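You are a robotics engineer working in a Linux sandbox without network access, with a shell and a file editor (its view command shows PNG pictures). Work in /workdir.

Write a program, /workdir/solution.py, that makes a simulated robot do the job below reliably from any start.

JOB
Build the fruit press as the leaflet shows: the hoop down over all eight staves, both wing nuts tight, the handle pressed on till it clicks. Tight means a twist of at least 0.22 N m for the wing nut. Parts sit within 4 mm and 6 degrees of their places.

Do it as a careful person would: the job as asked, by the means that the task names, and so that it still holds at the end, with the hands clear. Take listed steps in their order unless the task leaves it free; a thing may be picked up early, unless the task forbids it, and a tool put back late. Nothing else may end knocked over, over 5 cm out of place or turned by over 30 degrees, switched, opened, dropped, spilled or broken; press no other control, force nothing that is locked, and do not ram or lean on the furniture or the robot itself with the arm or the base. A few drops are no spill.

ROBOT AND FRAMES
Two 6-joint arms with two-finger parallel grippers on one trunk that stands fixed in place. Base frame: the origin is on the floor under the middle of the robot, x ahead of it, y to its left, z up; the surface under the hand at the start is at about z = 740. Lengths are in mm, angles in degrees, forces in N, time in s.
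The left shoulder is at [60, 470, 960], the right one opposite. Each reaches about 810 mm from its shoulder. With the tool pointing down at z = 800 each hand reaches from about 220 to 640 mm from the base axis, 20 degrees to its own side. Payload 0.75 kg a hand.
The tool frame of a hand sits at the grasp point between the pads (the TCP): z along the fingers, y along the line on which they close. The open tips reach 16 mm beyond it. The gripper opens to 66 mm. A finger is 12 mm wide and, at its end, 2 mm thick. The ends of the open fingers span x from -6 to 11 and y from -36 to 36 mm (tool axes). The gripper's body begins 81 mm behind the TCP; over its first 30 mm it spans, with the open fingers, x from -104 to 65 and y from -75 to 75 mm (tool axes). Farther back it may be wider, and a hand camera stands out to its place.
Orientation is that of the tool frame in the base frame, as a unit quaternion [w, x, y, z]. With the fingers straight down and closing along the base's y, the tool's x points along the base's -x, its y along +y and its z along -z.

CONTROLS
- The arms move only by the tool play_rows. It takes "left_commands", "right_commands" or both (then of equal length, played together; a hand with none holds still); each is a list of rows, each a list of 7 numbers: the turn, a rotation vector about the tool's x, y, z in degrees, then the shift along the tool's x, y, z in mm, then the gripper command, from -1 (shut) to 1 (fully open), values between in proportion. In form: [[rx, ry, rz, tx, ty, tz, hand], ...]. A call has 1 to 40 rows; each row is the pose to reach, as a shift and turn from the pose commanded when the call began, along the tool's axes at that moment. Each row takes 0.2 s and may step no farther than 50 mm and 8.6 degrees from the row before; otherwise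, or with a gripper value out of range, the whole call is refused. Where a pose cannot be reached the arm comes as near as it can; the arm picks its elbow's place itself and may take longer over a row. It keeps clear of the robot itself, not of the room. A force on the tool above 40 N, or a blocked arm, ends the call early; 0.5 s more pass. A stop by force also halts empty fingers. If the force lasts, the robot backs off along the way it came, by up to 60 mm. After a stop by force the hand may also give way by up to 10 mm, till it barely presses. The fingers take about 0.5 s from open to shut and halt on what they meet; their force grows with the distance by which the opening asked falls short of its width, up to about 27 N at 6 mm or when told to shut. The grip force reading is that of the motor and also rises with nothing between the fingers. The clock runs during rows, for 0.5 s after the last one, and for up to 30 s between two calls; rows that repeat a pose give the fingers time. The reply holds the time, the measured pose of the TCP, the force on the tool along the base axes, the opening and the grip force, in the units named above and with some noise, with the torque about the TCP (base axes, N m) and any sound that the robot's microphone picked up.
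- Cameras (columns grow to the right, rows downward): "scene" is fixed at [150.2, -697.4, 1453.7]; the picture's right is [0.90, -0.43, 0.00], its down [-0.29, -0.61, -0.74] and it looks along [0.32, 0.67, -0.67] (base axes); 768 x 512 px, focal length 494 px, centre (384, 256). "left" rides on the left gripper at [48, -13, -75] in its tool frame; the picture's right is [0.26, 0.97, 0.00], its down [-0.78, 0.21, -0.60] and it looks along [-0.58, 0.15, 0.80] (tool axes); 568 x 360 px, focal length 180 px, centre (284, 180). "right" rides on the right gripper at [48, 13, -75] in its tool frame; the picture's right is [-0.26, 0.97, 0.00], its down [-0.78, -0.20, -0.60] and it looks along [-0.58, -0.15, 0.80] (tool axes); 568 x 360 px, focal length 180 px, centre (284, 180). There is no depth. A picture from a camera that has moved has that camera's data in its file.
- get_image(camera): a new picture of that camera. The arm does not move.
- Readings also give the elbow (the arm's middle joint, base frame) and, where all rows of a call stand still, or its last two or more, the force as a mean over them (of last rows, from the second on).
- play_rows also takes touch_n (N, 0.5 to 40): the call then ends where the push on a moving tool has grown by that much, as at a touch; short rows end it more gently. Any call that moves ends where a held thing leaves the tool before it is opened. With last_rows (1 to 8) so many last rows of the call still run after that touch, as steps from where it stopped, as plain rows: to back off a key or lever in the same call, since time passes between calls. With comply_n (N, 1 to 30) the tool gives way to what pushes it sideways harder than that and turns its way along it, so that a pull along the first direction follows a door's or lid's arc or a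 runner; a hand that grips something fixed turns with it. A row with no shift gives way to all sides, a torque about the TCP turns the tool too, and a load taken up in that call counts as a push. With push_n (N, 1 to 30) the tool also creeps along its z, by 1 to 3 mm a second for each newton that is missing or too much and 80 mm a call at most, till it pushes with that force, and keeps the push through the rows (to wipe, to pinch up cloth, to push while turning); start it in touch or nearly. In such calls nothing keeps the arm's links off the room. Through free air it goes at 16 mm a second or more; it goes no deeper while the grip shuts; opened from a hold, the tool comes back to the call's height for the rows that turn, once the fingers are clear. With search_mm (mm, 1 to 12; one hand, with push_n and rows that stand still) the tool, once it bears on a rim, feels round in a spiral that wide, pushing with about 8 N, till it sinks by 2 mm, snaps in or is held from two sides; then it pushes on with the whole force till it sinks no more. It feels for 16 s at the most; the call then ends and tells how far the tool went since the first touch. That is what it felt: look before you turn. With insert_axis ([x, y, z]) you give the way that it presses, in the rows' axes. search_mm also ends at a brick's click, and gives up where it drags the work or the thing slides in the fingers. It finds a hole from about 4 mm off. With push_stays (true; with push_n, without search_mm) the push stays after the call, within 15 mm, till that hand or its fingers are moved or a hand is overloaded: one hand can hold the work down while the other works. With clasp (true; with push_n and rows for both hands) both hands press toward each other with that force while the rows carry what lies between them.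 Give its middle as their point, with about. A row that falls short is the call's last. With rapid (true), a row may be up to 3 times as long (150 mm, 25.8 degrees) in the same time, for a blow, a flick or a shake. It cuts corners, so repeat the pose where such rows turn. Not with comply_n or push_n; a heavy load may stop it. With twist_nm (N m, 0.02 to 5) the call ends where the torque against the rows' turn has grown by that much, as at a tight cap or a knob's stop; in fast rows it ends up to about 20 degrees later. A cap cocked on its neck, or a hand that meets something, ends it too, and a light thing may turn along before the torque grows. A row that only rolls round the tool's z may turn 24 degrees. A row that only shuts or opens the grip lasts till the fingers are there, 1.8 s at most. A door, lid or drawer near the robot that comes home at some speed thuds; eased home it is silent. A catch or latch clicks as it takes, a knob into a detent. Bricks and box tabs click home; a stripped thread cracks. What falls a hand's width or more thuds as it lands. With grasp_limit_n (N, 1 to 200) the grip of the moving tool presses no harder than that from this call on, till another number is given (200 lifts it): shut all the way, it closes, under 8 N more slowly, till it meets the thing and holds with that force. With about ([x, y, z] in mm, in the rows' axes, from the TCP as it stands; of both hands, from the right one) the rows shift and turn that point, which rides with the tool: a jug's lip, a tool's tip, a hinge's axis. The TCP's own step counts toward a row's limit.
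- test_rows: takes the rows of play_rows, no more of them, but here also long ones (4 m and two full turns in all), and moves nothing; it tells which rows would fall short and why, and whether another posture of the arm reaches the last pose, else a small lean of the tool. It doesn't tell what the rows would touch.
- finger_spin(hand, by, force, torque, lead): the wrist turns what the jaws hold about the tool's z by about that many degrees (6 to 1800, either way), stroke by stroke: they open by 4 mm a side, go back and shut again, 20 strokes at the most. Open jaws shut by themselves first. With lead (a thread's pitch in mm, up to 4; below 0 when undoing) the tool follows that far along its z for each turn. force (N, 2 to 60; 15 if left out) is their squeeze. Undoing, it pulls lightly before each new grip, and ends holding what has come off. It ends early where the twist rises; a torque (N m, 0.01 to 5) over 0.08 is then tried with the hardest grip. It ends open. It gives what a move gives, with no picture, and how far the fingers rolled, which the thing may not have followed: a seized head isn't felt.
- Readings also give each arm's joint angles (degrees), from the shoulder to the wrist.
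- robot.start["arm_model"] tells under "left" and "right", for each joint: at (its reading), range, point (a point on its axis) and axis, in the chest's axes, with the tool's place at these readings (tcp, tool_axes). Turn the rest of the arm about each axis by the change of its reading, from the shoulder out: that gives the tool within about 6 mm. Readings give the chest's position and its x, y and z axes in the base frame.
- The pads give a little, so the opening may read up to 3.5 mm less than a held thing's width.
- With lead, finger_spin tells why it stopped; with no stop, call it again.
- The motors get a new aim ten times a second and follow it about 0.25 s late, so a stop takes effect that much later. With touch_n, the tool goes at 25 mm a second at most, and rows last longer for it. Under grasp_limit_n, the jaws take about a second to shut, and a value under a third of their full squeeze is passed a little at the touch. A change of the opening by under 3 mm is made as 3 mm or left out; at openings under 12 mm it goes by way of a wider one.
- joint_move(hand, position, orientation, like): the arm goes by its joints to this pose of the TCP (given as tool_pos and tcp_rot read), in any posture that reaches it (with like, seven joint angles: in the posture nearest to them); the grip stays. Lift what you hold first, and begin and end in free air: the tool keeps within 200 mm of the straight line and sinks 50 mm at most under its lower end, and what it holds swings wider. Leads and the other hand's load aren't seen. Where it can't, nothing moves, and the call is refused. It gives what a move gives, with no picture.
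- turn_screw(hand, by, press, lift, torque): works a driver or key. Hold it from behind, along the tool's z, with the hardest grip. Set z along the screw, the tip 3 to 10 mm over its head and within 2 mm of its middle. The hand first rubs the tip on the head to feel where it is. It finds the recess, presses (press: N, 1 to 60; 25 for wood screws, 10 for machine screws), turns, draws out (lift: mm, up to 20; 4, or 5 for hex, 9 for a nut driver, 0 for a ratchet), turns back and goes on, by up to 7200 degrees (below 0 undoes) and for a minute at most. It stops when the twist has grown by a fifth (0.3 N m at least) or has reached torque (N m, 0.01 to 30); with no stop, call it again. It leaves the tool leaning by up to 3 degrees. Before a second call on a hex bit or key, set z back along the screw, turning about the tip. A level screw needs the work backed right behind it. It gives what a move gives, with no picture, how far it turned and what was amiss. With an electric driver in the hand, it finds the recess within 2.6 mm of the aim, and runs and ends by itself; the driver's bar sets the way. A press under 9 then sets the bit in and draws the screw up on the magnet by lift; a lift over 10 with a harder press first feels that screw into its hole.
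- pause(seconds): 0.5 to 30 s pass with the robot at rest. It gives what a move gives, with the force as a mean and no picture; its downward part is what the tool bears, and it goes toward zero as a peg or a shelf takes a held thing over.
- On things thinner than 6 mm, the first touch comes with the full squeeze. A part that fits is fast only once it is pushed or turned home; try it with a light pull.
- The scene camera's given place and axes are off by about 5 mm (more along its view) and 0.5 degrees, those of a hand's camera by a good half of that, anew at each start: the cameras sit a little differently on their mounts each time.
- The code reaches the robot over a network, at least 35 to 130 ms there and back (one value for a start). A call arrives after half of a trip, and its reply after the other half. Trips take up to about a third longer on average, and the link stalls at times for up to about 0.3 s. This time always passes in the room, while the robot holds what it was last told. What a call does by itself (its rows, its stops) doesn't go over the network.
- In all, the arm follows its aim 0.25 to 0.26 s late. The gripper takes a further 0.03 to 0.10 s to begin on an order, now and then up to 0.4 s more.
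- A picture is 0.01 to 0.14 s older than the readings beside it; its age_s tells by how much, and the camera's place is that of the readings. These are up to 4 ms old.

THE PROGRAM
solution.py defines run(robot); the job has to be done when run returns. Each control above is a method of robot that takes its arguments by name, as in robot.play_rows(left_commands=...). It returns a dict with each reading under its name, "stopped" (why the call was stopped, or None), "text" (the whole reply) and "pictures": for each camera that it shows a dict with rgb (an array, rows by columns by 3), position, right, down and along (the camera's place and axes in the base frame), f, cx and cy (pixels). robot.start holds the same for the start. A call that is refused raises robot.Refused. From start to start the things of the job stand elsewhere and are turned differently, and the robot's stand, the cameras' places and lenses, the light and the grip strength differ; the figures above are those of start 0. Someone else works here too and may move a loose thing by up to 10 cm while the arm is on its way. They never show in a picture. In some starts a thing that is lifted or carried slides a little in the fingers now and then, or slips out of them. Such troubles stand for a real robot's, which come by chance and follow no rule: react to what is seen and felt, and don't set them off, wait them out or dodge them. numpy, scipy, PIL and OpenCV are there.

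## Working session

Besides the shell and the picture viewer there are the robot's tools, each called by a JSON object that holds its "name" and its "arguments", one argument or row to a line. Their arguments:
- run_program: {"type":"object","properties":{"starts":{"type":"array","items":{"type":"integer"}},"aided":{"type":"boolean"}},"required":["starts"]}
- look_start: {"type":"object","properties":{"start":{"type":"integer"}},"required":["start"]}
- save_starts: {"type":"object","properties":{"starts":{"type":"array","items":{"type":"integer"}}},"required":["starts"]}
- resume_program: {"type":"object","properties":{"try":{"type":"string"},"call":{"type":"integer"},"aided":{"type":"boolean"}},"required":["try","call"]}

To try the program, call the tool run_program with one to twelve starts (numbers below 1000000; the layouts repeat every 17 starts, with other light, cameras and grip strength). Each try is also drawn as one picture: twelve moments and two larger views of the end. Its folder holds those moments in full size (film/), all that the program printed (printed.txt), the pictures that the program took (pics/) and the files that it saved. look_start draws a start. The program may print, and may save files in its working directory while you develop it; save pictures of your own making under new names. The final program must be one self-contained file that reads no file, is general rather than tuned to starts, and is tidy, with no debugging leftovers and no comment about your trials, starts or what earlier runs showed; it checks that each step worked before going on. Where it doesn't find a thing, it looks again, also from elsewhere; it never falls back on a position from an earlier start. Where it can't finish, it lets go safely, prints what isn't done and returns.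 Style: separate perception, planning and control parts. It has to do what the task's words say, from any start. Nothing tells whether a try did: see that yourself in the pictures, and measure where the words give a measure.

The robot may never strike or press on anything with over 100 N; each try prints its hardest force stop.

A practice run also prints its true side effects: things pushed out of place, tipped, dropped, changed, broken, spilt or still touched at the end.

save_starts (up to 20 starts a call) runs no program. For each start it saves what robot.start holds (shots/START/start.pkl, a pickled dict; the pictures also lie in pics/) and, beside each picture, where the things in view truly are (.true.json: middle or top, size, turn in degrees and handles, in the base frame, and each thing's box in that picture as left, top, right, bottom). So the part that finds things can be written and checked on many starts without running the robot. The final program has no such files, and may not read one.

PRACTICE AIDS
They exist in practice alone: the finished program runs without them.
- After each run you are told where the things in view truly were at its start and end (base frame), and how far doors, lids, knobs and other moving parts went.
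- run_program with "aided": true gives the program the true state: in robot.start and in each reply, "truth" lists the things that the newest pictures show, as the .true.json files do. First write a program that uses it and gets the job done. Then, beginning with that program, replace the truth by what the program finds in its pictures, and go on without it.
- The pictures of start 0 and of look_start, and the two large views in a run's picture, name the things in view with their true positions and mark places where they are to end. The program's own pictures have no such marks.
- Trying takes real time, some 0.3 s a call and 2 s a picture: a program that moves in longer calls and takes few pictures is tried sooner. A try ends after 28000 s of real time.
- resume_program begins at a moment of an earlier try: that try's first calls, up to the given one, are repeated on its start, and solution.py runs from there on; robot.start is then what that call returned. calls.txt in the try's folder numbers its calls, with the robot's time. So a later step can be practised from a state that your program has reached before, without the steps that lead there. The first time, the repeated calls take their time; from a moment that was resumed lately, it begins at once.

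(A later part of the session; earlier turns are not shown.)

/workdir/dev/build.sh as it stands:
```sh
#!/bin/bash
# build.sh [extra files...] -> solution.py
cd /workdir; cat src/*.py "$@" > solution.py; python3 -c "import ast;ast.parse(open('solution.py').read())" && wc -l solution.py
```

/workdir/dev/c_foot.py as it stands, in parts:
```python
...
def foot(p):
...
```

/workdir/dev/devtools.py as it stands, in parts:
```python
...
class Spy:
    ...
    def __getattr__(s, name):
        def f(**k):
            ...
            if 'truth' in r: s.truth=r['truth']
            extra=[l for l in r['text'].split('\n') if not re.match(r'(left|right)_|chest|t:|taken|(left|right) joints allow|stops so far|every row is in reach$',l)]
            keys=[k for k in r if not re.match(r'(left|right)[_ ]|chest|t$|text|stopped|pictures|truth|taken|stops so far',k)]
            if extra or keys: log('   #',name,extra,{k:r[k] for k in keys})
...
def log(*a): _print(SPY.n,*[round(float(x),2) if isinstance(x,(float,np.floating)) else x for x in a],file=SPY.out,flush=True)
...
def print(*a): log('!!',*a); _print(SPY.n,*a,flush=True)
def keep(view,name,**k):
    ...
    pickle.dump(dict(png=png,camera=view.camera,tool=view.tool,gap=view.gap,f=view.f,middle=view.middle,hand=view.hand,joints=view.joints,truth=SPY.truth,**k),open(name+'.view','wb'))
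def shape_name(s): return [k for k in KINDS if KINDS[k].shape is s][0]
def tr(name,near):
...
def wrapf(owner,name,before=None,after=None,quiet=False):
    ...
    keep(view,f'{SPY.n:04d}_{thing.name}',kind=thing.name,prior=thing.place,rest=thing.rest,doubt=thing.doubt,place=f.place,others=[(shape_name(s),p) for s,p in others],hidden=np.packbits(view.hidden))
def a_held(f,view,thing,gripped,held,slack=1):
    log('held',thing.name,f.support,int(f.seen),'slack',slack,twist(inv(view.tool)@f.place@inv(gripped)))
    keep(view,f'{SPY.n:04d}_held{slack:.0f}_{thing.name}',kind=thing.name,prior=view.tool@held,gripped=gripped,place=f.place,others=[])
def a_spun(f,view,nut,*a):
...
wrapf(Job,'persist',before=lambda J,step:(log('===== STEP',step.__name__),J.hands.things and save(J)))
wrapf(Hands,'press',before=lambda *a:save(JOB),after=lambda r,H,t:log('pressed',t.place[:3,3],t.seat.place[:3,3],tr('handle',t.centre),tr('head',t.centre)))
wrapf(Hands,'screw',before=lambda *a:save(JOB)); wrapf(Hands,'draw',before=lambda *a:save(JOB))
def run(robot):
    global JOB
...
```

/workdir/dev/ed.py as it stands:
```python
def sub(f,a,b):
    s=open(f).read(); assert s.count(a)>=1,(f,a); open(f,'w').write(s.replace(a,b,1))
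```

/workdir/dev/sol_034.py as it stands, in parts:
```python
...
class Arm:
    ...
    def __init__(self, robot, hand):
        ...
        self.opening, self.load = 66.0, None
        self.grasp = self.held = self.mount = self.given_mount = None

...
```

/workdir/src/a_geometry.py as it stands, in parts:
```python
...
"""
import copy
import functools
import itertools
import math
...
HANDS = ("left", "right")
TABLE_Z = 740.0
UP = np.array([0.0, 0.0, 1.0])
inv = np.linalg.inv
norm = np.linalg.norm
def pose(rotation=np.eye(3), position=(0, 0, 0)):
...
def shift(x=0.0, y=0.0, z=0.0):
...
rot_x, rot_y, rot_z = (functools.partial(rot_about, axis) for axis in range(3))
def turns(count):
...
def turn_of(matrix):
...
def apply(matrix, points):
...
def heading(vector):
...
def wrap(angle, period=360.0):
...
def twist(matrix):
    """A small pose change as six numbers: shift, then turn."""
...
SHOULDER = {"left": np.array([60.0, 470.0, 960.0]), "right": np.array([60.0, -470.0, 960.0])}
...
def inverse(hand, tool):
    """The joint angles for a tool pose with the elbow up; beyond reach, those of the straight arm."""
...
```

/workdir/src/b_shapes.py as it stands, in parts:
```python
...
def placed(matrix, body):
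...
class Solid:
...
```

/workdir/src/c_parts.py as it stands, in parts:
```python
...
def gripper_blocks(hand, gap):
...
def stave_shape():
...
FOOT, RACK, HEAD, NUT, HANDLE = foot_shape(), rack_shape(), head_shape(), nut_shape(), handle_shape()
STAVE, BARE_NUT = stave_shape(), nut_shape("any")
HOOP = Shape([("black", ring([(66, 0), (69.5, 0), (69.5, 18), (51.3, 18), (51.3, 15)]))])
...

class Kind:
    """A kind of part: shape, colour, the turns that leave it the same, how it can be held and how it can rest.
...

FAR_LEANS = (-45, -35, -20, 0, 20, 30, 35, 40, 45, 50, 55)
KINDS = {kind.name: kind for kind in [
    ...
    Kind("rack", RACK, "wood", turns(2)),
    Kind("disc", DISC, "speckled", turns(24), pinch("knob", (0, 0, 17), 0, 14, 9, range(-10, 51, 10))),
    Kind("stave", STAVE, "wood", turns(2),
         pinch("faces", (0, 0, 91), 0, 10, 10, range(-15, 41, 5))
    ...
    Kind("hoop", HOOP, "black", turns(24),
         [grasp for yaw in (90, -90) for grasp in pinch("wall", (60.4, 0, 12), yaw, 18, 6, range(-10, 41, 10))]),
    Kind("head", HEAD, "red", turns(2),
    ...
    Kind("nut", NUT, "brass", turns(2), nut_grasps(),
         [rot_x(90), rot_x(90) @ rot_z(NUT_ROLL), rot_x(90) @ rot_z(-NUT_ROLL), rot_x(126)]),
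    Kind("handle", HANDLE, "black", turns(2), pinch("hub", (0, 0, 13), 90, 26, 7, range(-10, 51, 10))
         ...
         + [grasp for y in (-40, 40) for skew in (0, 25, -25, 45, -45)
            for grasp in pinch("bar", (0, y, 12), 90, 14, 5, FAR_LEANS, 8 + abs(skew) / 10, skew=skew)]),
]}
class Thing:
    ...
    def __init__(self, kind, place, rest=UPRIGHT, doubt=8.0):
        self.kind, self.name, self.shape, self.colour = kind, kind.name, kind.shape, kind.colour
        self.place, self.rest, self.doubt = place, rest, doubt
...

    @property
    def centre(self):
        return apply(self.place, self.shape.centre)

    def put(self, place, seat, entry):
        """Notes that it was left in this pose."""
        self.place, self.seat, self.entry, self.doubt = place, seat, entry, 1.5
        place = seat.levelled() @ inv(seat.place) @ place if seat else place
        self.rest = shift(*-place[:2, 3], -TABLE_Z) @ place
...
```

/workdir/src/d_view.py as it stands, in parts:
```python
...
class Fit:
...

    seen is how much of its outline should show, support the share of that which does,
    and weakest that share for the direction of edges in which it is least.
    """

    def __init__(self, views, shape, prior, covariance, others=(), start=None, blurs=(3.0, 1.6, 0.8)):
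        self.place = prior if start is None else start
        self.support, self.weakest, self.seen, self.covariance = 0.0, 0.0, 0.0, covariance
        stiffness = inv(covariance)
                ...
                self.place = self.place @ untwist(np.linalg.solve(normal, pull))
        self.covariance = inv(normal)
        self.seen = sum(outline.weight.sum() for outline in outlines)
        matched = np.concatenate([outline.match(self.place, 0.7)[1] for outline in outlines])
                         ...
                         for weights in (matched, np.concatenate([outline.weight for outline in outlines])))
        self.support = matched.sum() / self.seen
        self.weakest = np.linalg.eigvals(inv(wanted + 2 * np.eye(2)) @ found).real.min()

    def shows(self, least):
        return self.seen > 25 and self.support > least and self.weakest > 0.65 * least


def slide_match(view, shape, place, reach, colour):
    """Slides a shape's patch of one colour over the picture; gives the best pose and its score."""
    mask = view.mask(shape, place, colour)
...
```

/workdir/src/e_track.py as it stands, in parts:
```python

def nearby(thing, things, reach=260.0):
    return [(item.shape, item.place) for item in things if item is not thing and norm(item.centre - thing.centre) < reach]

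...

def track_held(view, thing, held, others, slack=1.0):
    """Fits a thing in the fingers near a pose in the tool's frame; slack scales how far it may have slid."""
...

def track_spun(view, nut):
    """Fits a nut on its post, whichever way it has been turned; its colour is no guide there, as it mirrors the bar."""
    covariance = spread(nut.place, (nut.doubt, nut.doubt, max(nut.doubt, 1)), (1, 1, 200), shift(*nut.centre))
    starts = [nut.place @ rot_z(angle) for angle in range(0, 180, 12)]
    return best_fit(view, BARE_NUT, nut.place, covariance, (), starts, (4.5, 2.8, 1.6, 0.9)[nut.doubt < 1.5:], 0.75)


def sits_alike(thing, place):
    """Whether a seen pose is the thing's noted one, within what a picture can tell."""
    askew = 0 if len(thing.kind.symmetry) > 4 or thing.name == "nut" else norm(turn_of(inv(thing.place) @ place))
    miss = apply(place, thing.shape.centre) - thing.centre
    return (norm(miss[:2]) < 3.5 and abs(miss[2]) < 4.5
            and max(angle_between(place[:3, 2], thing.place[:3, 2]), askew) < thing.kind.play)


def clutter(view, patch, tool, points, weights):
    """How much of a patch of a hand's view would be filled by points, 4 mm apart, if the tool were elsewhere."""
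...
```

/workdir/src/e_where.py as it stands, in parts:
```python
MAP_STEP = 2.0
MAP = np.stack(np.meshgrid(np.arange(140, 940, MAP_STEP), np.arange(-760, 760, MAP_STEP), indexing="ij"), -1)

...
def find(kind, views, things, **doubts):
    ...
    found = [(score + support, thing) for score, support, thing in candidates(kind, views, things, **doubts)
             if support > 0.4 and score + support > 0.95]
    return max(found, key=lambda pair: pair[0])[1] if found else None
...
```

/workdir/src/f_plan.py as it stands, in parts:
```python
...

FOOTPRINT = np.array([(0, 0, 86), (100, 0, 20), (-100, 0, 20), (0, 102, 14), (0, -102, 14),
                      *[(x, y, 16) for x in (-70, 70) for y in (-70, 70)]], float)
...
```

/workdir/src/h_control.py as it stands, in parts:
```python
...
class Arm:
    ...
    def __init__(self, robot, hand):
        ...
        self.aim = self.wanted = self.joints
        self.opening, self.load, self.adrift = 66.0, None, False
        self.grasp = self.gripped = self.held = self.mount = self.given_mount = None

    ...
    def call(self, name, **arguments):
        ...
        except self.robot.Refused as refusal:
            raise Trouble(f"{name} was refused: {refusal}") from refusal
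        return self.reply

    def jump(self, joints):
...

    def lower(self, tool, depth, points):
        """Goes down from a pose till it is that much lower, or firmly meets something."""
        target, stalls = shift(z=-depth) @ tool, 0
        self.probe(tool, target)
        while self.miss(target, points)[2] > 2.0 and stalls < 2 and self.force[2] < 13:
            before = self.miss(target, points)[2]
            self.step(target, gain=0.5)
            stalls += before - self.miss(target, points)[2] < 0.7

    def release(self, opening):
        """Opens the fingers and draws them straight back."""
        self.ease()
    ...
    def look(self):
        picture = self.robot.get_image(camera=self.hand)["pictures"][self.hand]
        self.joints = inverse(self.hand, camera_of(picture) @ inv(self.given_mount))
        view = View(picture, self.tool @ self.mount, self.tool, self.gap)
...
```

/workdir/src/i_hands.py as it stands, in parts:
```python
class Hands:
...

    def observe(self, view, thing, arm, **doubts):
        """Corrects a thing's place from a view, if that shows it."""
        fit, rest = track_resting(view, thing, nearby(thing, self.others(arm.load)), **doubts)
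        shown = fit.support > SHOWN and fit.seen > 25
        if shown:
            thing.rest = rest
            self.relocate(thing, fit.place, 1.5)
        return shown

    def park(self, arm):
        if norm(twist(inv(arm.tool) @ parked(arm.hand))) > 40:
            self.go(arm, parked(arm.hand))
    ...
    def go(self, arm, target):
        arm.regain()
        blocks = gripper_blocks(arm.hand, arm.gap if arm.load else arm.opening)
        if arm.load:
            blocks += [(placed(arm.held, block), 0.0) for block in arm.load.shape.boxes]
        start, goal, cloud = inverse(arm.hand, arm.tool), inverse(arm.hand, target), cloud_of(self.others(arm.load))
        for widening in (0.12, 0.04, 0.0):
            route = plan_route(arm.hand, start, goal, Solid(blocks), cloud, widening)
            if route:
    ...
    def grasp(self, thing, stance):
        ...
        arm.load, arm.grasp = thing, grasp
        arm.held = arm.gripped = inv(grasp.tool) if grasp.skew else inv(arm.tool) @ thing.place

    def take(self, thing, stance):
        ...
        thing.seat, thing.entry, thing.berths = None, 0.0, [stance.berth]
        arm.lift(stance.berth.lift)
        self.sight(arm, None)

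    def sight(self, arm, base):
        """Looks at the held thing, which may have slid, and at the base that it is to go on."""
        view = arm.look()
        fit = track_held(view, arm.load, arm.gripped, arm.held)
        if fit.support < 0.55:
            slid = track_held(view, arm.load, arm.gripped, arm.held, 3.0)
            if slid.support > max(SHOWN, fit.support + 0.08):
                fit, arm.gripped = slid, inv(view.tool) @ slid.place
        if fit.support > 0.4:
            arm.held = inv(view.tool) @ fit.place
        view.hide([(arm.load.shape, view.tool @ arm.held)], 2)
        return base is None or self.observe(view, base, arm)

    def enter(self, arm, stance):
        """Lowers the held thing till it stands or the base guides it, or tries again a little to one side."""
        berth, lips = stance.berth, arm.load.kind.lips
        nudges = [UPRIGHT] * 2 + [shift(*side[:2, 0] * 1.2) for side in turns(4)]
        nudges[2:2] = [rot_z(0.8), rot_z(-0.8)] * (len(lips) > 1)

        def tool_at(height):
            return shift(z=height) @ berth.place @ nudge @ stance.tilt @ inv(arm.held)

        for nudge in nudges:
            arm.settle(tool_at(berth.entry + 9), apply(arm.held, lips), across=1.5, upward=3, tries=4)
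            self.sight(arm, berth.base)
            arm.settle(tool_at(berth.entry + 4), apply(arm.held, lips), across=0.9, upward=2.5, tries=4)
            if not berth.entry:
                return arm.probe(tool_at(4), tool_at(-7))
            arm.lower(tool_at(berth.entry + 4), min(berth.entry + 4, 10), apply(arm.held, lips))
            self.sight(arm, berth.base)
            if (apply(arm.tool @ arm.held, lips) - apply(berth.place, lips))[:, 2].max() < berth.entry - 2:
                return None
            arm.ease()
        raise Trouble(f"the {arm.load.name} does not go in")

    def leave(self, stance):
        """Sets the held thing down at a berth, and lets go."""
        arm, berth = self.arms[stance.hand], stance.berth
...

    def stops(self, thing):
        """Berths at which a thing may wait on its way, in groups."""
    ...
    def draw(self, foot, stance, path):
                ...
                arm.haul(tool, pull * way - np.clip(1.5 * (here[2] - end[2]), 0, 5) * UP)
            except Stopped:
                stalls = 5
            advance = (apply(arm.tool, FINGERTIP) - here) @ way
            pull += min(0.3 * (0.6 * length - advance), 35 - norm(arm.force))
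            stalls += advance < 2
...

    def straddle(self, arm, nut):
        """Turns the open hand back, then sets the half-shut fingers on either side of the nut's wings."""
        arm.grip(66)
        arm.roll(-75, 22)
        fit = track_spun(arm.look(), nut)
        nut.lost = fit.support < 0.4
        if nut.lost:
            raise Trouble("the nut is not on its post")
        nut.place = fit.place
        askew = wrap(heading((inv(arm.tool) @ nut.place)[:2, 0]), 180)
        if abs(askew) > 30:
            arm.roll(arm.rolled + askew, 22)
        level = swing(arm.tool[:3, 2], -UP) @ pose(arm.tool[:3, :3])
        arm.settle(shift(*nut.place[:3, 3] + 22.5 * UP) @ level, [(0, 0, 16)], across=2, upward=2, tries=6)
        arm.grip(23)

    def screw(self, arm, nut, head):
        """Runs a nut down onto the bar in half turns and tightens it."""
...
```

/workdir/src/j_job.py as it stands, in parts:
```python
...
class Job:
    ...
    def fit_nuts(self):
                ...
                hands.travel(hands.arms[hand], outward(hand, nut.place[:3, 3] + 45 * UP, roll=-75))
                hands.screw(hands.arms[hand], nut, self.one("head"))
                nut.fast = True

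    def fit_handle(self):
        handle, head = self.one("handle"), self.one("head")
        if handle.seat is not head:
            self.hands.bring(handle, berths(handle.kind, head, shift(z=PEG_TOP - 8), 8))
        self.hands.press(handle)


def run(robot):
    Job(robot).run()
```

```bash
cd /workdir/dev && python3 - <<'EOF'
from ed import sub
A='/workdir/src/a_geometry.py'; C='/workdir/src/c_parts.py'; D='/workdir/src/d_view.py'; E='/workdir/src/e_track.py'; F='/workdir/src/f_plan.py'; H='/workdir/src/h_control.py'; I='/workdir/src/i_hands.py'; J='/workdir/src/j_job.py'
def cut(f,a,b,new):
    s=open(f).read(); i=s.index(a); j=s.index(b,i) if b else len(s); open(f,'w').write(s[:i]+new+s[j:])
sub(A,'import copy\n','import contextlib\nimport copy\n')
# Fit.support
sub(D,'''    seen is how much of its outline should show, support the share of that which does,
    and weakest that share for the direction of edges in which it is least.
''','''    seen is how much of its outline should show, and support the share of that which does;
    it counts for less where the edges that run in some one direction are missing.
''')
sub(D,'self.support, self.weakest, self.seen, self.covariance = 0.0, 0.0, 0.0, covariance','self.support, self.seen = 0.0, 0.0')
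sub(D,'        self.covariance = inv(normal)\n','')
cut(D,'        self.support = matched.sum()','def slide_match','''        weakest = np.linalg.eigvals(inv(wanted + 2 * np.eye(2)) @ found).real.min()
        self.support = min(matched.sum() / self.seen, 1.5 * weakest)

    def shows(self, least):
        return self.seen > 25 and self.support > least


''')
cut(E,'def track_held','def track_spun','''def track_held(view, thing, held, others, slacks):
    """Fits a thing in the fingers near a pose in the tool's frame; each slack lets it have slid farther."""
    prior, best = view.tool @ held, None
    for slack in slacks:
        covariance = slack ** 2 * spread(prior, (3.0, 0.6, 3.0), (1.5, 4.0, 2.5), view.tool @ shift(3, 0, 8))
        blurs = [blur for blur in (7.0, 4.5, 2.8) if blur < 5 * slack] + [1.6, 0.9]
        starts = scattered(prior, covariance, int(5 * slack))
        fit = best_fit(view, thing.kind.fitted, prior, covariance, others, starts, blurs, 0.7)
        if best is None or fit.shows(max(0.45, best.support + 0.12)):
            best = fit
        if best.shows(0.6):
            break
    return best


''')
sub(E,'; its colour is no guide there, as it mirrors the bar."""','."""')
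sub(E,'best_fit(view, BARE_NUT, nut.place','best_fit(view, nut.shape, nut.place')
cut(E,'def sits_alike','def clutter','''def sits_alike(thing, place):
    """Whether a seen pose is the thing's noted one, within what a picture can tell."""
    miss, change = apply(place, thing.shape.centre) - thing.centre, turn_of(inv(thing.place) @ place)
    tilt, yaw = thing.kind.play
    return norm(miss[:2]) < 3.5 and abs(miss[2]) < 4.5 and norm(change[:2]) < tilt and abs(change[2]) < yaw


''')
sub(E,'''def nearby(thing, things, reach=260.0):
    return [(item.shape, item.place) for item in things if item is not thing and norm(item.centre - thing.centre) < reach]''','''def nearby(thing, things):
    return [(item.shape, item.place) for item in things if item is not thing and norm(item.centre - thing.centre) < 260]''')
# kinds
cut(C,'class Kind:','FAR_LEANS =','''@dataclasses.dataclass(eq=False)
class Kind:
    """A kind of part: shape, colour, the turns that leave it the same, how it can be held and how it can rest."""

    name: str
    shape: Shape
    colour: str
    symmetry: list
    grasps: list = ()
    lying: list = ()            # the turns from upright in which it may also rest
    confusion: float = 120.0    # its outline from above may look alike when it is turned by this much
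    lips: list = ((0, 0, 0),)   # the points that have to meet their places as it is fitted
    play: tuple = (3.5, 4.0)    # how far it may be tilted and turned in its place
    faint: float = 0.45         # the least support of a fit that counts as a sighting
    fitted: Shape = None        # its shape off the table, where it may mirror other colours

    def __post_init__(self):
        self.rests = [UPRIGHT, *(resting(self.shape, way) for way in self.lying)]
        self.fitted = self.fitted or self.shape


''')
sub(A,'import functools\n','import dataclasses\nimport functools\n')
sub(C,'STAVE, BARE_NUT = stave_shape(), nut_shape("any")','STAVE = stave_shape()')
sub(C,'''range(-10, 51, 10))),
    Kind("stave"''','''range(-10, 51, 10)),
         play=(4.5, 180)),
    Kind("stave"''')
sub(C,'''18, 6, range(-10, 41, 10))]),''','''18, 6, range(-10, 41, 10))],
         play=(3.5, 180)),''')
sub(C,'''rot_x(126)]),''','''rot_x(126)],
         play=(7, 180), faint=0.38, fitted=nut_shape("any")),''')
sub(C,'''8 + abs(skew) / 10, skew=skew)]),''','''8 + abs(skew) / 10, skew=skew)],
         play=(10, 3.5), faint=0.4),''')
sub(C,'self.kind, self.name, self.shape, self.colour = kind, kind.name, kind.shape, kind.colour','self.kind, self.name, self.colour = kind, kind.name, kind.colour')
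sub(C,'''    @property
    def centre(self):''','''    @property
    def shape(self):
        return self.kind.fitted if self.seat else self.kind.shape

    @property
    def centre(self):''')
# planning
sub(F,'''FOOTPRINT = np.array''','''def plain_pose(view, load, held, goal, solid, others, front):
    """A pose, at or near a goal, in which the hand's camera sees its load before a ground of another colour."""
    hand, cloud = view.hand, cloud_of(others)
    patch = view.covered([(load.shape, view.tool @ held)], 8) > view.hidden
    floor = np.array(list(itertools.product(np.arange(front - 300, front, 8), range(-700, 700, 8), [TABLE_Z])))
    points = np.vstack([floor] + [apply(thing.place, thing.shape.cloud) for thing in others])
    weights = np.concatenate([np.full(len(floor), 3.0)] + [
        np.full(len(thing.shape.cloud), 1.0 if thing.colour == load.colour else 0.1) for thing in others])
    ways = [(clutter(view, patch, goal, points, weights) - 0.05, goal)]
    for x, y in itertools.product(range(280, 600, 45), range(-450, 451, 45)):
        spot = np.array([x, y, goal[2, 3]])
        tool = shift(*spot) @ rot_z(heading(spot - SHOULDER[hand]) - heading(goal[:3, 3] - SHOULDER[hand])) @ pose(goal[:3, :3])
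        detour = (norm(spot - view.tool[:3, 3]) + norm(spot - goal[:3, 3]) - norm((goal - view.tool)[:3, 3])) / 4000
        if detour < ways[0][0] and posture_cost(hand, [tool]) < 8:
            ways.append((clutter(view, patch, tool, points, weights) + detour, tool))
    return next(tool for _, tool in sorted(ways, key=lambda way: way[0])
                if tool is goal or arm_clearance(hand, inverse(hand, tool), solid, cloud, 30) > 25)


def pressing_stance(handle):
    """The hand, and its pose on the handle, that sets the open fingertips on the middle line of the bar."""
    ways = []
    for grasp, same in itertools.product(pinch("bar", (0, 0, 16), 0, 0, 0, range(-30, 31, 2)), turns(2)):
        tips = apply(same @ grasp.tool, FINGERS[1].vertices * (1, 0, 1))
        local = shift(*(0, 0, 16) - tips[tips[:, 2].argmin()]) @ same @ grasp.tool
        tools = [shift(z=height) @ handle.place @ local for height in (0, 25)]
        ways += [(abs(grasp.lean) / 4 + posture_cost(hand, tools), hand, local) for hand in HANDS]
    return min(ways, key=lambda way: way[0])[1:]


FOOTPRINT = np.array''')
# arm
sub(H,'self.grasp = self.gripped = self.held','self.grasp = self.held')
sub(H,'''        self.opening, self.load, self.adrift = 66.0, None, False
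''','''        self.opening, self.load, self.adrift, self.heard = 66.0, None, False, ""
''')
sub(H,'''    @property
    def rolled(self):''','''    @property
    def solid(self):
        """The gripper with what it holds."""
        blocks = gripper_blocks(self.hand, self.gap if self.load else self.opening)
        return Solid(blocks + [(placed(self.held, block), 0.0) for block in (self.load.shape.boxes if self.load else ())])

    @property
    def rolled(self):''')
sub(H,'''            raise Trouble(f"{name} was refused: {refusal}") from refusal
''','''            raise Trouble(f"{name} was refused: {refusal}") from refusal
        self.heard += str(self.reply.get("heard", ""))
''')
cut(H,'    def lower(self','    def release(','''    def lower(self, tool, depth, points):
        """Goes down from a pose till it is that much lower, or firmly meets something."""
        for height in np.linspace(0, -depth, int(depth / 3.6) + 2)[1:]:
            target = shift(z=height) @ tool
            self.step(target, gain=0.5)
            if self.force[2] > 13 or self.miss(target, points)[2] > 6:
                return
        if self.miss(target, points)[2] > 2:
            self.step(target, gain=0.5)

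''')
sub(H,'''        picture = self.robot.get_image(camera=self.hand)["pictures"][self.hand]
''','''        reply = self.robot.get_image(camera=self.hand)
        picture, self.heard = reply["pictures"][self.hand], self.heard + str(reply.get("heard", ""))
''')
# hands
cut(I,'    def observe(','    def park(','''    def observe(self, view, thing, arm, **doubts):
        """Corrects a thing's place from a view, if that shows it; to bear out its place takes less than to move it."""
        fit, rest = track_resting(view, thing, nearby(thing, self.others(arm.load)), **doubts)
        moved = norm(apply(fit.place, thing.shape.centre) - thing.centre) > 3 or thing.doubt > 2
        shown = fit.shows(thing.kind.faint if moved else 0.3)
        if shown:
            thing.rest = rest
            self.relocate(thing, fit.place, 1.5)
        return shown

''')
cut(I,'        blocks = gripper_blocks(arm.hand','        start, goal, cloud','')
sub(I,'plan_route(arm.hand, start, goal, Solid(blocks), cloud, widening)','plan_route(arm.hand, start, goal, arm.solid, cloud, widening)')
sub(I,'arm.held = arm.gripped = inv(grasp.tool)','arm.held = inv(grasp.tool)')
cut(I,'        arm.lift(stance.berth.lift)','    def stops(','''        arm.lift(stance.berth.lift)

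    def sight(self, arm, view, slacks):
        """Finds how the held thing sits in the fingers, as it may have slid."""
        arm.load.place = view.tool @ arm.held
        fit = track_held(view, arm.load, arm.held, nearby(arm.load, self.things), slacks)
        if fit.shows(0.36):
            arm.held = inv(view.tool) @ fit.place

    def inspect(self, arm, goal):
        """Looks at the held thing here, and again where it stands out well on the way to a goal."""
        view = arm.look()
        self.sight(arm, view, (1, 3))
        self.travel(arm, plain_pose(view, arm.load, arm.held, goal @ inv(arm.held), arm.solid,
                                    self.others(arm.load), self.front))
        self.sight(arm, arm.look(), (1, 3))

    def aim(self, arm, base):
        """Looks at the base that the held thing is to go on, and at that thing; tells whether the base shows."""
        view = arm.look()
        rest = copy.copy(view)
        rest.hidden = view.hidden | view.covered([(arm.load.shape, view.tool @ arm.held)], 3)
        shown = base is None or self.observe(rest, base, arm)
        self.sight(arm, view, (0.12, 1, 3))
        return shown

    def enter(self, arm, stance, nudge):
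        """Lowers the held thing till it stands or the base guides it; tells whether it got so far."""
        berth, lips = stance.berth, arm.load.kind.lips

        def place_at(height):
            return shift(z=height) @ berth.place @ nudge @ stance.tilt

        self.inspect(arm, place_at(berth.lift))
        if norm(twist(inv(arm.tool @ arm.held) @ place_at(berth.lift))) > 15:
            self.travel(arm, place_at(berth.lift) @ inv(arm.held))
        shown = False
        for height, across in ((9, 1.5), (4, 0.9)):
            shown |= self.aim(arm, berth.base)
            arm.settle(place_at(berth.entry + height) @ inv(arm.held), apply(arm.held, lips), across, 2.5, 4)
        if not shown:
            berth.base.lost = True
            raise Trouble(f"the {berth.base.name} is not where it was")
        if not berth.entry:
            arm.probe(place_at(4) @ inv(arm.held), place_at(-7) @ inv(arm.held))
            return True
        arm.lower(place_at(berth.entry + 4) @ inv(arm.held), berth.entry + 5, apply(arm.held, lips))
        self.aim(arm, berth.base)
        misses = apply(arm.tool @ arm.held, lips) - apply(berth.place, lips)
        return misses[:, 2].max() < max(0.55 * berth.entry, 3.2) and norm(misses[:, :2], axis=1).max() < 5

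    def leave(self, stance):
        """Sets the held thing down at a berth and lets go; where it does not go in, tries again a little to one side."""
        arm, berth = self.arms[stance.hand], stance.berth
        thing = arm.load
        thing.berths.append(berth)
        twists = [rot_z(0.8), rot_z(-0.8)] if len(thing.kind.lips) > 1 else []
        for nudge in [UPRIGHT, UPRIGHT, *twists, *(shift(*side[:2, 0] * 1.5) for side in turns(4))]:
            if self.enter(arm, stance, nudge):
                thing.put(berth.place, berth.base, berth.entry)
                arm.release(stance.opening)
                return self.check(arm, thing)
            arm.ease()
            arm.lift(max(20, berth.lift - (arm.tool @ arm.held - berth.place)[2, 3]))
        raise Trouble(f"the {thing.name} does not go in")

    def check(self, arm, thing):
        """Makes sure by sight that a thing sits where it was left."""
        askew = []
        for view in itertools.chain([arm.look()], self.views_round(arm.hand, thing.centre)):
            if thing.seat:
                self.observe(view, thing.seat, arm)
            else:
                thing.doubt = max(thing.doubt, 4.0)
            fit, rest = track_resting(view, thing, nearby(thing, self.things), shifts=2.5, turns=2.0)
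            if fit.shows(thing.kind.faint) and not thing.seat:
                thing.rest = rest
                self.relocate(thing, fit.place, 2.0)
                return self.relocate(thing, thing.levelled(), 2.0)
            if fit.shows(thing.kind.faint) and sits_alike(thing, fit.place):
                return None
            askew += [fit] * fit.shows(thing.kind.faint + 0.1)
            if len(askew) > 1:
                break
        if askew:
            thing.put(max(askew, key=lambda fit: fit.support).place, None, thing.entry)
        thing.lost = not askew
        raise Trouble(f"the {thing.name} does not sit as it should")

''')
sub(I,'''            except Stopped:
                stalls = 5
''','''            except Stopped:
                foot.doubt = 10.0
                break
''')
cut(I,'    def straddle(','        askew = wrap(','''    def straddle(self, arm, nut):
        """Turns the open hand back, then sets the half-shut fingers on either side of the nut's wings."""
        arm.grip(66)
        arm.roll(-75, 22)
        view = arm.look()
        for nut.doubt in (nut.doubt, 4.0):
            fit = track_spun(view, nut)
            if fit.shows(0.5):
                break
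        nut.lost = not fit.shows(0.42)
        if nut.lost:
            raise Trouble("the nut is not on its post")
        nut.place, nut.doubt = fit.place, 0.7
''')
cut(I,'    def screw(',None,'''    def stroke(self, arm, frictions):
        """Turns a straddled nut by half a turn, or till it is tight; tells whether it is."""
        with contextlib.suppress(Stopped):
            arm.roll(150, 5.7, twist_nm=0.12)
            frictions.append(arm.torque)
            return False
        wanted = np.median(frictions or [0.1]) + TIGHT
        while arm.torque < wanted and arm.rolled < 165:
            with contextlib.suppress(Stopped):
                arm.roll(arm.rolled + 1.5, 1.5)
        tight, slack = arm.torque >= wanted, arm.rolled - 14
        for _ in range(2):
            with contextlib.suppress(Stopped):
                arm.roll(slack, 3.5)
        return tight

    def screw(self, arm, nut, head):
        """Runs a nut down onto the head's bar and tightens it."""
        frictions, nut.doubt = [], 2.5
        for _ in range(24):
            self.straddle(arm, nut)
            if self.stroke(arm, frictions):
                break
        else:
            raise Trouble("the nut does not come tight")
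        arm.grip(66)
        arm.withdraw()
        view, nut.doubt = arm.look(), 2.0
        nut.place = track_spun(view, nut).place
        if self.observe(view, head, arm, shifts=2.5) and apply(inv(head.place), nut.place[:3, 3])[2] > BAR_TOP + 3.5:
            raise Trouble("the nut is stuck above the bar")
        nut.fast = True

    def press(self, handle):
        """Presses the handle home with a fingertip on either side of its hub, harder and harder till it clicks."""
        hand, local = pressing_stance(handle)
        arm, aside = self.arms[hand], 0.0

        def tool_at(height):
            return handle.place @ shift(aside, 0, height) @ local

        arm.opening = 40.0
        self.travel(arm, tool_at(25))
        for aside in (0, -2, 2, -4, 4):
            self.observe(arm.look(), handle.seat, arm, shifts=2.5)
            arm.settle(tool_at(12))
            self.observe(arm.look(), handle.seat, arm)
            arm.settle(tool_at(4))
            arm.probe(tool_at(4), tool_at(-4))
            touch = arm.tool
            with contextlib.suppress(Stopped):
                for force in range(3, 37, 3):
                    sunk = (touch - arm.tool)[2, 3]
                    if self.clicked or sunk > 8:
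                        break
                    arm.haul(shift(z=-sunk) @ touch, -force * UP)
            arm.withdraw()
            if self.clicked:
                return
        raise Trouble("the handle has not clicked")

    @property
    def clicked(self):
        return any("snap" in arm.heard for arm in self.arms.values())


TIGHT = 0.35
''')
sub(J,'''                hands.screw(hands.arms[hand], nut, self.one("head"))
                nut.fast = True
''','''                hands.screw(hands.arms[hand], nut, self.one("head"))
''')
cut(J,'    def fit_handle(','def run(','''    def fit_handle(self):
        hands, handle, head = self.hands, self.one("handle"), self.one("head")
        if handle.seat is not head:
            for arm in hands.arms.values():
                arm.heard = ""
            hands.bring(handle, berths(handle.kind, head, shift(z=PEG_TOP - 14), 14))
        if not hands.clicked:
            hands.press(handle)


''')
T='/workdir/dev/devtools.py'
sub(T,'''def a_held(f,view,thing,gripped,held,slack=1):
    log('held',thing.name,f.support,int(f.seen),'slack',slack,twist(inv(view.tool)@f.place@inv(gripped)))
    keep(view,f'{SPY.n:04d}_held{slack:.0f}_{thing.name}',kind=thing.name,prior=view.tool@held,gripped=gripped,place=f.place,others=[])''','''def a_held(f,view,thing,held,others,slacks):
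    log('held',thing.name,f.support,int(f.seen),'slack',slacks[0],'lips moved',(apply(inv(view.tool)@f.place,thing.kind.lips)-apply(held,thing.kind.lips))[0],turn_of(inv(view.tool)@f.place@inv(held)),'at',apply(f.place,thing.shape.centre),tr(thing.name,thing.centre))
    keep(view,f'{SPY.n:04d}_held_{thing.name}',kind=thing.name,prior=view.tool@held,place=f.place,others=[(shape_name(s),p) for s,p in others])''')
sub(T,"if KINDS[k].shape is s][0]","if s in(KINDS[k].shape,KINDS[k].fitted)][0]")
sub(T,"(left|right) joints allow|stops so far|","(left|right) joints allow|stops so far|")
sub(T,"keys=[k for k in r if not re.match(r'(left|right)[_ ]|chest|t$|text|stopped|pictures|truth|taken|stops so far',k)]","keys=[k for k in r if not re.match(r'(left|right)[_ ]|chest|t$|text|stopped|pictures|truth|taken|stops so far',k)]")
sub(T,"wrapf(Hands,'press',before","wrapf(Hands,'enter',after=lambda r,H,arm,s,n:r or log('== NOT IN',arm.load.name,apply(arm.tool@arm.held,arm.load.kind.lips)-apply(s.berth.place,arm.load.kind.lips)))\nwrapf(Hands,'press',before")
EOF
grep -n "SHOWN\|gripped\|\.covariance\|HUB_TOP\|PEG_ROOT" ../src/*.py; cat surv.py; cd .. && dev/build.sh dev/devtools.py
```

```text
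../src/c_parts.py:90:    spindle = lathe([(7.4, 10), (7.4, PEG_ROOT), (4.9, PEG_ROOT), (4.9, 117.4), (3.5, PEG_TOP)], 16)
../src/c_parts.py:113:BAR_LOW, BAR_TOP, PEG_ROOT, PEG_TOP, HUB_TOP = 49.5, 62.5, 105.3, 121.0, (0, 0, 23)
from calib import *
exec(open('world.py').read())
def survey(s,run='033'):
    V=[loadview(f'../runs/{run}_start{s}/{h}{i}.view') for h in HANDS for i in range(6)]
    for v in V: v.joints,v.mount,v.hand=v.d['joints'],v.d['mount'],v.d['hand']
    return V
def calibrated(s):
    V=survey(s); W=world_from_truth(truth(s)); foot=W[0]; S=[]; foot.doubt=3
    for v in V:
        f=track(v,foot,nearby(foot,W),shifts=4,turns=3)
        if f.support>.5 and f.seen>150: S.append((v.hand,v.joints,inv(v.tool)@f.place))
    E,P=fit_errors(S,foot.place)
    for v in V: v.tool=true_tool(v.hand,v.joints,E[v.hand]); v.camera=v.tool@v.mount
    print(s,len(S),planar(P)-planar(foot.place))
    return V,W
if __name__=='__main__':
    ims=[]
    G=np.stack(np.meshgrid(np.arange(160,880,3.),np.arange(-700,700,3.),indexing='ij'),-1)
    for s in map(int,sys.argv[1:]):
        V,W=calibrated(s); num=0; den=0
        P=np.concatenate([G,np.full(G.shape[:2]+(1,),742.)],-1)
        for v in V:
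            px=v.project(P); d=apply(inv(v.camera),P); w=v.shows(px.reshape(-1,2)).reshape(G.shape[:2])*(d[...,2]>20)/(d**2).sum(-1)**2
            num=num+sample(v.balanced.astype(np.float32),px)*w[...,None]; den=den+w
        im=np.clip(num/(den[...,None]+1e-20)*170,0,255).astype(np.uint8)[::-1,::-1,::-1].copy()
        for x in (220,260): cv2.line(im,(0,int((877-x)/3)),(30,int((877-x)/3)),(0,255,0)); cv2.line(im,(220,int((877-x)/3)),(240,int((877-x)/3)),(0,255,0))
        ims.append(im)
    tile(ims,3)
2334 solution.py
```

```bash
cd /workdir/dev && python3 - <<'EOF'
from ed import sub
sub('/workdir/src/c_parts.py','PEG_ROOT, PEG_TOP, HUB_TOP = 49.5, 62.5, 105.3, 121.0, (0, 0, 23)','PEG_ROOT, PEG_TOP = 49.5, 62.5, 105.3, 121.0')
EOF
cat t_find.py; python3 -m pyflakes --version; cd .. ; cat src/*.py > /tmp/all.py; python3 -m pyflakes /tmp/all.py 2>&1 | head
```

```text
from calib import *
load_src(globals()); exec(open('world.py').read())
def survey(s,run='033'):
    V=[loadview(f'../runs/{run}_start{s}/{h}{i}.view') for h in HANDS for i in range(6)]
    for v in V: v.joints,v.mount,v.hand=v.d['joints'],v.d['mount'],v.d['hand']
    return V
for s in map(int,sys.argv[1:]):
    V=survey(s); W=world_from_truth(truth(s)); t0=time.time(); T=[]
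    def rep(name,**k):
        C=list(candidates(KINDS[name],V,T,**k)); out=[]; best=max(C,key=lambda c:c[0]+c[1])
        good=[];bad=[]
        for sc,su,t in C:
            w=min([w for w in W if w.name==name],key=lambda w:norm(w.centre-t.centre)); d=norm(w.centre-t.centre); a=min(norm(turn_of(inv(t.place)@w.place@q)) for q in t.kind.symmetry)
            (good if d<25 and a<25 else bad).append((sc+su,f'{sc:.2f}+{su:.2f}'+(f'({d:.0f},{a:.0f})' if d<25 else '')))
        print(name,max(good)[1] if good else 'NONE','/',max(bad)[1] if bad else '', '!!!' if not good or bad and max(bad)>max(good) else '',end=' | ')
        T.append(best[2])
    rep('foot',shifts=5,turns=3); E=calibrate(V,T.pop()); rep('foot'); E=calibrate(V,T[0]); print(E is not None,(planar(T[0].place)-planar(W[0].place)).round(),end=' ')
    rep('rack'); T+=[Thing(KINDS['stave'],T[1].place@shift(x,y,11.5)) for x,y in RACK_SLOTS]
    for n in ('head','hoop','handle','nut','nut','disc'): rep(n)
    print(s,round(time.time()-t0))
python3.13: No module named pyflakes
python3.13: No module named pyflakes
```

```bash
cd /workdir/dev && cat > lint.py <<'EOF'
"""undefined / unused global names and long lines in the built program"""
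import ast,builtins,glob,re,symtable
src=''.join(open(f).read() for f in sorted(glob.glob('/workdir/src/*.py')))
top=symtable.symtable(src,'s','exec'); defined={s.get_name() for s in top.get_symbols() if s.is_assigned() or s.is_imported() or s.is_namespace()}
used=set()
def walk(t):
    for s in t.get_symbols():
        if s.is_referenced() and (s.is_global() or t is top): used.add(s.get_name())
        if t.get_type()=='function' and s.is_local() and not s.is_referenced() and s.get_name() not in('_','self','.0') and not any(s.get_name() in [x.get_name() for x in c.get_symbols()] for c in t.get_children()): print('unused local',t.get_name(),s.get_name())
    for c in t.get_children(): walk(c)
walk(top)
print('undefined',used-defined-set(dir(builtins))); print('unused',defined-used-{'run'})
tree=ast.parse(src); attrs={n.attr for n in ast.walk(tree) if isinstance(n,ast.Attribute) and isinstance(n.ctx,ast.Load)}
print('unused methods',[f.name for c in tree.body if isinstance(c,ast.ClassDef) for f in c.body if isinstance(f,ast.FunctionDef) and f.name not in attrs and not f.name.startswith('__')])
print('unused attrs',{n.attr for n in ast.walk(tree) if isinstance(n,ast.Attribute) and isinstance(n.ctx,ast.Store)}-attrs)
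print('long',sum(len(l)>120 for l in src.split('\n')),'lines',src.count('\n'))
EOF
python3 lint.py; (python3 t_find.py 0 1 2 3 4 5 > /tmp/a.txt & python3 t_find.py 6 7 8 9 10 11 > /tmp/b.txt; wait; cat /tmp/a.txt /tmp/b.txt)
```

```text
unused local jacobian point
unused local jacobian tool
unused local band first
unused local band second
unused local lathe count
unused local lathe phase
unused local ring count
unused local prism low
unused local prism high
unused local fingers_at tool
unused local fingers_at gap
unused local jaws_shape gap
unused local foot_shape wedge
unused local foot_shape pad
unused local foot_shape spout
unused local foot_shape post
unused local section inset
unused local section z
unused local nut_shape wing
unused local section scale
unused local section y
unused local pinch name
unused local pinch centre
unused local pinch yaw
unused local pinch width
unused local pinch depth
unused local pinch cost
unused local pinch best
unused local pinch skew
unused local pinch frame
unused local __init__ level
unused local _weigh_by_colour mask
unused local __init__ shape
unused local __init__ others
unused local nearby thing
unused local track_resting view
unused local track_resting others
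unused local track_resting doubts
unused local table_front views
unused local guesses evidence
unused local clearest pixels
unused local pixels distance
unused local confirm doubts
unused local residuals errors
unused local calibrate shifts
unused local calibrate turns
unused local calibrate fits
unused local berths base
unused local berths local
unused local berths entry
unused local berths cost
unused local pockets foot
unused local slots rack
unused local all_holds kind
unused local check whole
unused local check solid
unused local __init__ hand
unused local __init__ grasp
unused local plan_route count
unused local clear point
unused local survey_poses mirror
unused local pressing_stance handle
unused local pressing_stance local
unused local pressing_stance tools
unused local station_cost posts
unused local follow last
unused local __init__ robot
unused local all name
unused local others things
unused local riders thing
unused local put_aside path
unused local fit_hoop foot
unused local fit_nuts x
undefined set()
unused set()
unused methods []
unused attrs {'outlines'}
long 10 lines 2242
foot 0.45+0.63(13,4) / 0.45+0.52(13,86)  | foot 0.59+0.63(0,1) / 0.59+0.51(1,89)  | True [ 1. -0.  1.] rack 0.57+0.48(2,0) / 0.37+0.15  | head 0.73+0.66(2,1) /   | hoop 0.74+0.72(8,2) /   | handle 0.75+0.61(0,1) /   | nut 0.75+0.71(1,21) / 0.73+0.59(3,36)  | nut 0.74+0.61(3,0) / 0.73+0.59(3,36)  | disc 0.65+0.69(2,3) /   | 0 56
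foot 0.50+0.66(15,4) / 0.50+0.56(9,89)  | foot 0.60+0.66(3,0) / 0.60+0.56(4,90)  | True [  1.   4. 180.] rack 0.54+0.48(4,0) / 0.39+0.19  | head 0.79+0.73(4,0) /   | hoop 0.75+0.72(2,6) /   | handle 0.80+0.73(7,0) /   | nut 0.78+0.67(4,0) / 0.80+0.44(5,36)  | nut 0.82+0.62(1,0) / 0.80+0.44(5,36)  | disc 0.72+0.77(1,5) /   | 1 49
foot 0.52+0.63(13,1) / 0.52+0.53(10,90)  | foot 0.62+0.63(6,0) / 0.62+0.53(6,89)  | True [  6.   1. 180.] rack 0.56+0.46(5,0) /   | head 0.71+0.67(6,0) /   | hoop 0.70+0.73(7,7) /   | handle 0.83+0.68(8,1) /   | nut 0.80+0.67(6,2) / 0.80+0.47(10,36)  | nut 0.77+0.66(3,0) / 0.72+0.45(6,36)  | disc 0.73+0.72(4,3) /   | 2 62
foot 0.55+0.52(8,0) / 0.55+0.64 !!! | foot 0.58+0.66(8,0) / 0.58+0.56(8,90)  | True [  7.   1. 180.] rack 0.50+0.47(6,0) / 0.36+0.16  | head 0.70+0.75(8,0) /   | hoop 0.73+0.75(8,0) /   | handle 0.73+0.76(9,1) /   | nut 0.81+0.76(7,1) / 0.77+0.59(7,36)  | nut 0.80+0.68(8,0) / 0.77+0.59(7,36)  | disc 0.65+0.74(8,6) /   | 3 49
foot 0.52+0.67(6,0) / 0.52+0.53(7,90)  | foot 0.59+0.67(3,0) / 0.59+0.52(4,90)  | True [ -1.   2. 180.] rack 0.52+0.48(3,0) / 0.44+0.18  | head 0.87+0.71(1,0) /   | hoop 0.72+0.81(3,2) /   | handle 0.72+0.72(4,0) / 0.54+0.14  | nut 0.82+0.70(3,0) / 0.81+0.44(4,36)  | nut 0.67+0.62(3,1) / 0.67+0.42(5,36)  | disc 0.69+0.76(4,1) /   | 4 40
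foot 0.55+0.67(9,0) / 0.55+0.56(8,89)  | foot 0.59+0.66(5,0) / 0.59+0.56(4,90)  | True [  4.   1. 180.] rack 0.57+0.47(3,1) / 0.42+0.19  | head 0.80+0.73(7,0) /   | hoop 0.76+0.77(8,3) /   | handle 0.60+0.68(4,0) / 0.50+0.18  | nut 0.77+0.73(2,1) / 0.73+0.55(4,36)  | nut 0.78+0.68(4,1) / 0.75+0.49(2,36)  | disc 0.77+0.72(6,4) /   | 5 45
foot 0.55+0.68(3,1) / 0.55+0.58(10,89)  | foot 0.59+0.68(7,0) / 0.59+0.58(7,89)  | True [ 1. -6. -0.] rack 0.50+0.50(9,0) / 0.35+0.20  | head 0.66+0.76(9,0) /   | hoop 0.72+0.75(9,1) /   | handle 0.77+0.69(11,1) /   | nut 0.83+0.68(5,1) / 0.80+0.44(3,38)  | nut 0.69+0.57(5,1) / 0.67+0.43(8,36)  | disc 0.65+0.68(5,4) /   | 6 41
foot 0.46+0.62(17,3) / 0.46+0.53(17,87)  | foot 0.61+0.62(13,1) / 0.61+0.53(13,90)  | True [  8.  10. 181.] rack 0.50+0.49(9,1) / 0.50+0.15  | head 0.79+0.69(16,1) /   | hoop 0.73+0.75(16,3) /   | handle 0.77+0.69(12,0) / 0.63+0.16  | nut 0.80+0.70(11,1) / 0.77+0.45(12,37)  | nut 0.67+0.66(15,2) / 0.67+0.49(16,36)  | disc 0.72+0.77(10,1) /   | 7 55
foot 0.51+0.68(15,1) / 0.51+0.59(14,89)  | foot 0.64+0.68(3,0) / 0.64+0.58(3,90)  | True [ -1.   3. 180.] rack 0.51+0.47(5,0) /   | head 0.83+0.73(3,1) /   | hoop 0.65+0.79(1,4) /   | handle 0.81+0.65(2,0) /   | nut 0.85+0.68(1,1) / 0.82+0.58(1,37)  | nut 0.84+0.67(2,0) / 0.85+0.44(4,36)  | disc 0.71+0.75(1,6) /   | 8 44
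foot 0.48+0.67(16,2) / 0.48+0.55(17,88)  | foot 0.58+0.66(2,0) / 0.58+0.55(2,90)  | True [  1.   1. 180.] rack 0.54+0.46(2,0) / 0.48+0.14  | head 0.81+0.77(5,1) /   | hoop 0.77+0.76(7,2) /   | handle 0.69+0.62(5,1) / 0.58+0.15  | nut 0.79+0.69(1,21) / 0.76+0.43(3,36)  | nut 0.78+0.66(0,0) / 0.74+0.43(2,37)  | disc 0.76+0.77(3,3) /   | 9 52
foot 0.53+0.69(10,3) / 0.53+0.56(13,85)  | foot 0.57+0.68(7,1) / 0.57+0.54(8,89)  | True [  4.  -6. 179.] rack 0.60+0.50(11,1) /   | head 0.80+0.73(10,1) /   | hoop 0.74+0.73(9,2) /   | handle 0.62+0.67(10,1) / 0.52+0.22  | nut 0.83+0.72(10,0) / 0.77+0.62(5,36)  | nut 0.80+0.69(6,1) / 0.77+0.62(5,36)  | disc 0.69+0.73(7,2) /   | 10 42
foot NONE / 0.39+0.67 !!! | foot 0.58+0.67(7,0) / 0.58+0.54(8,90)  | True [-1.  8. -0.] rack 0.51+0.47(9,1) / 0.41+0.19  | head 0.69+0.68(6,0) /   | hoop 0.73+0.76(3,4) /   | handle 0.78+0.64(10,0) / 0.61+0.20  | nut 0.81+0.78(8,0) / 0.78+0.61(8,36)  | nut 0.79+0.79(8,0) / 0.73+0.53(7,36)  | disc 0.72+0.75(5,5) /   | 11 43
```

```bash
cd /workdir/dev && python3 - <<'EOF'
from ed import sub
sub('/workdir/src/e_where.py','score + support > 0.95','score + support > 0.85')
sub('/workdir/src/e_where.py','np.arange(140, 940, MAP_STEP)','np.arange(140, 820, MAP_STEP)')
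s=open('lint.py').read(); import re
s='\n'.join(l for l in s.split('\n') if 'unused local' not in l); open('lint.py','w').write(s)
EOF
cd .. && dev/build.sh dev/devtools.py
```

```text
2334 solution.py
```

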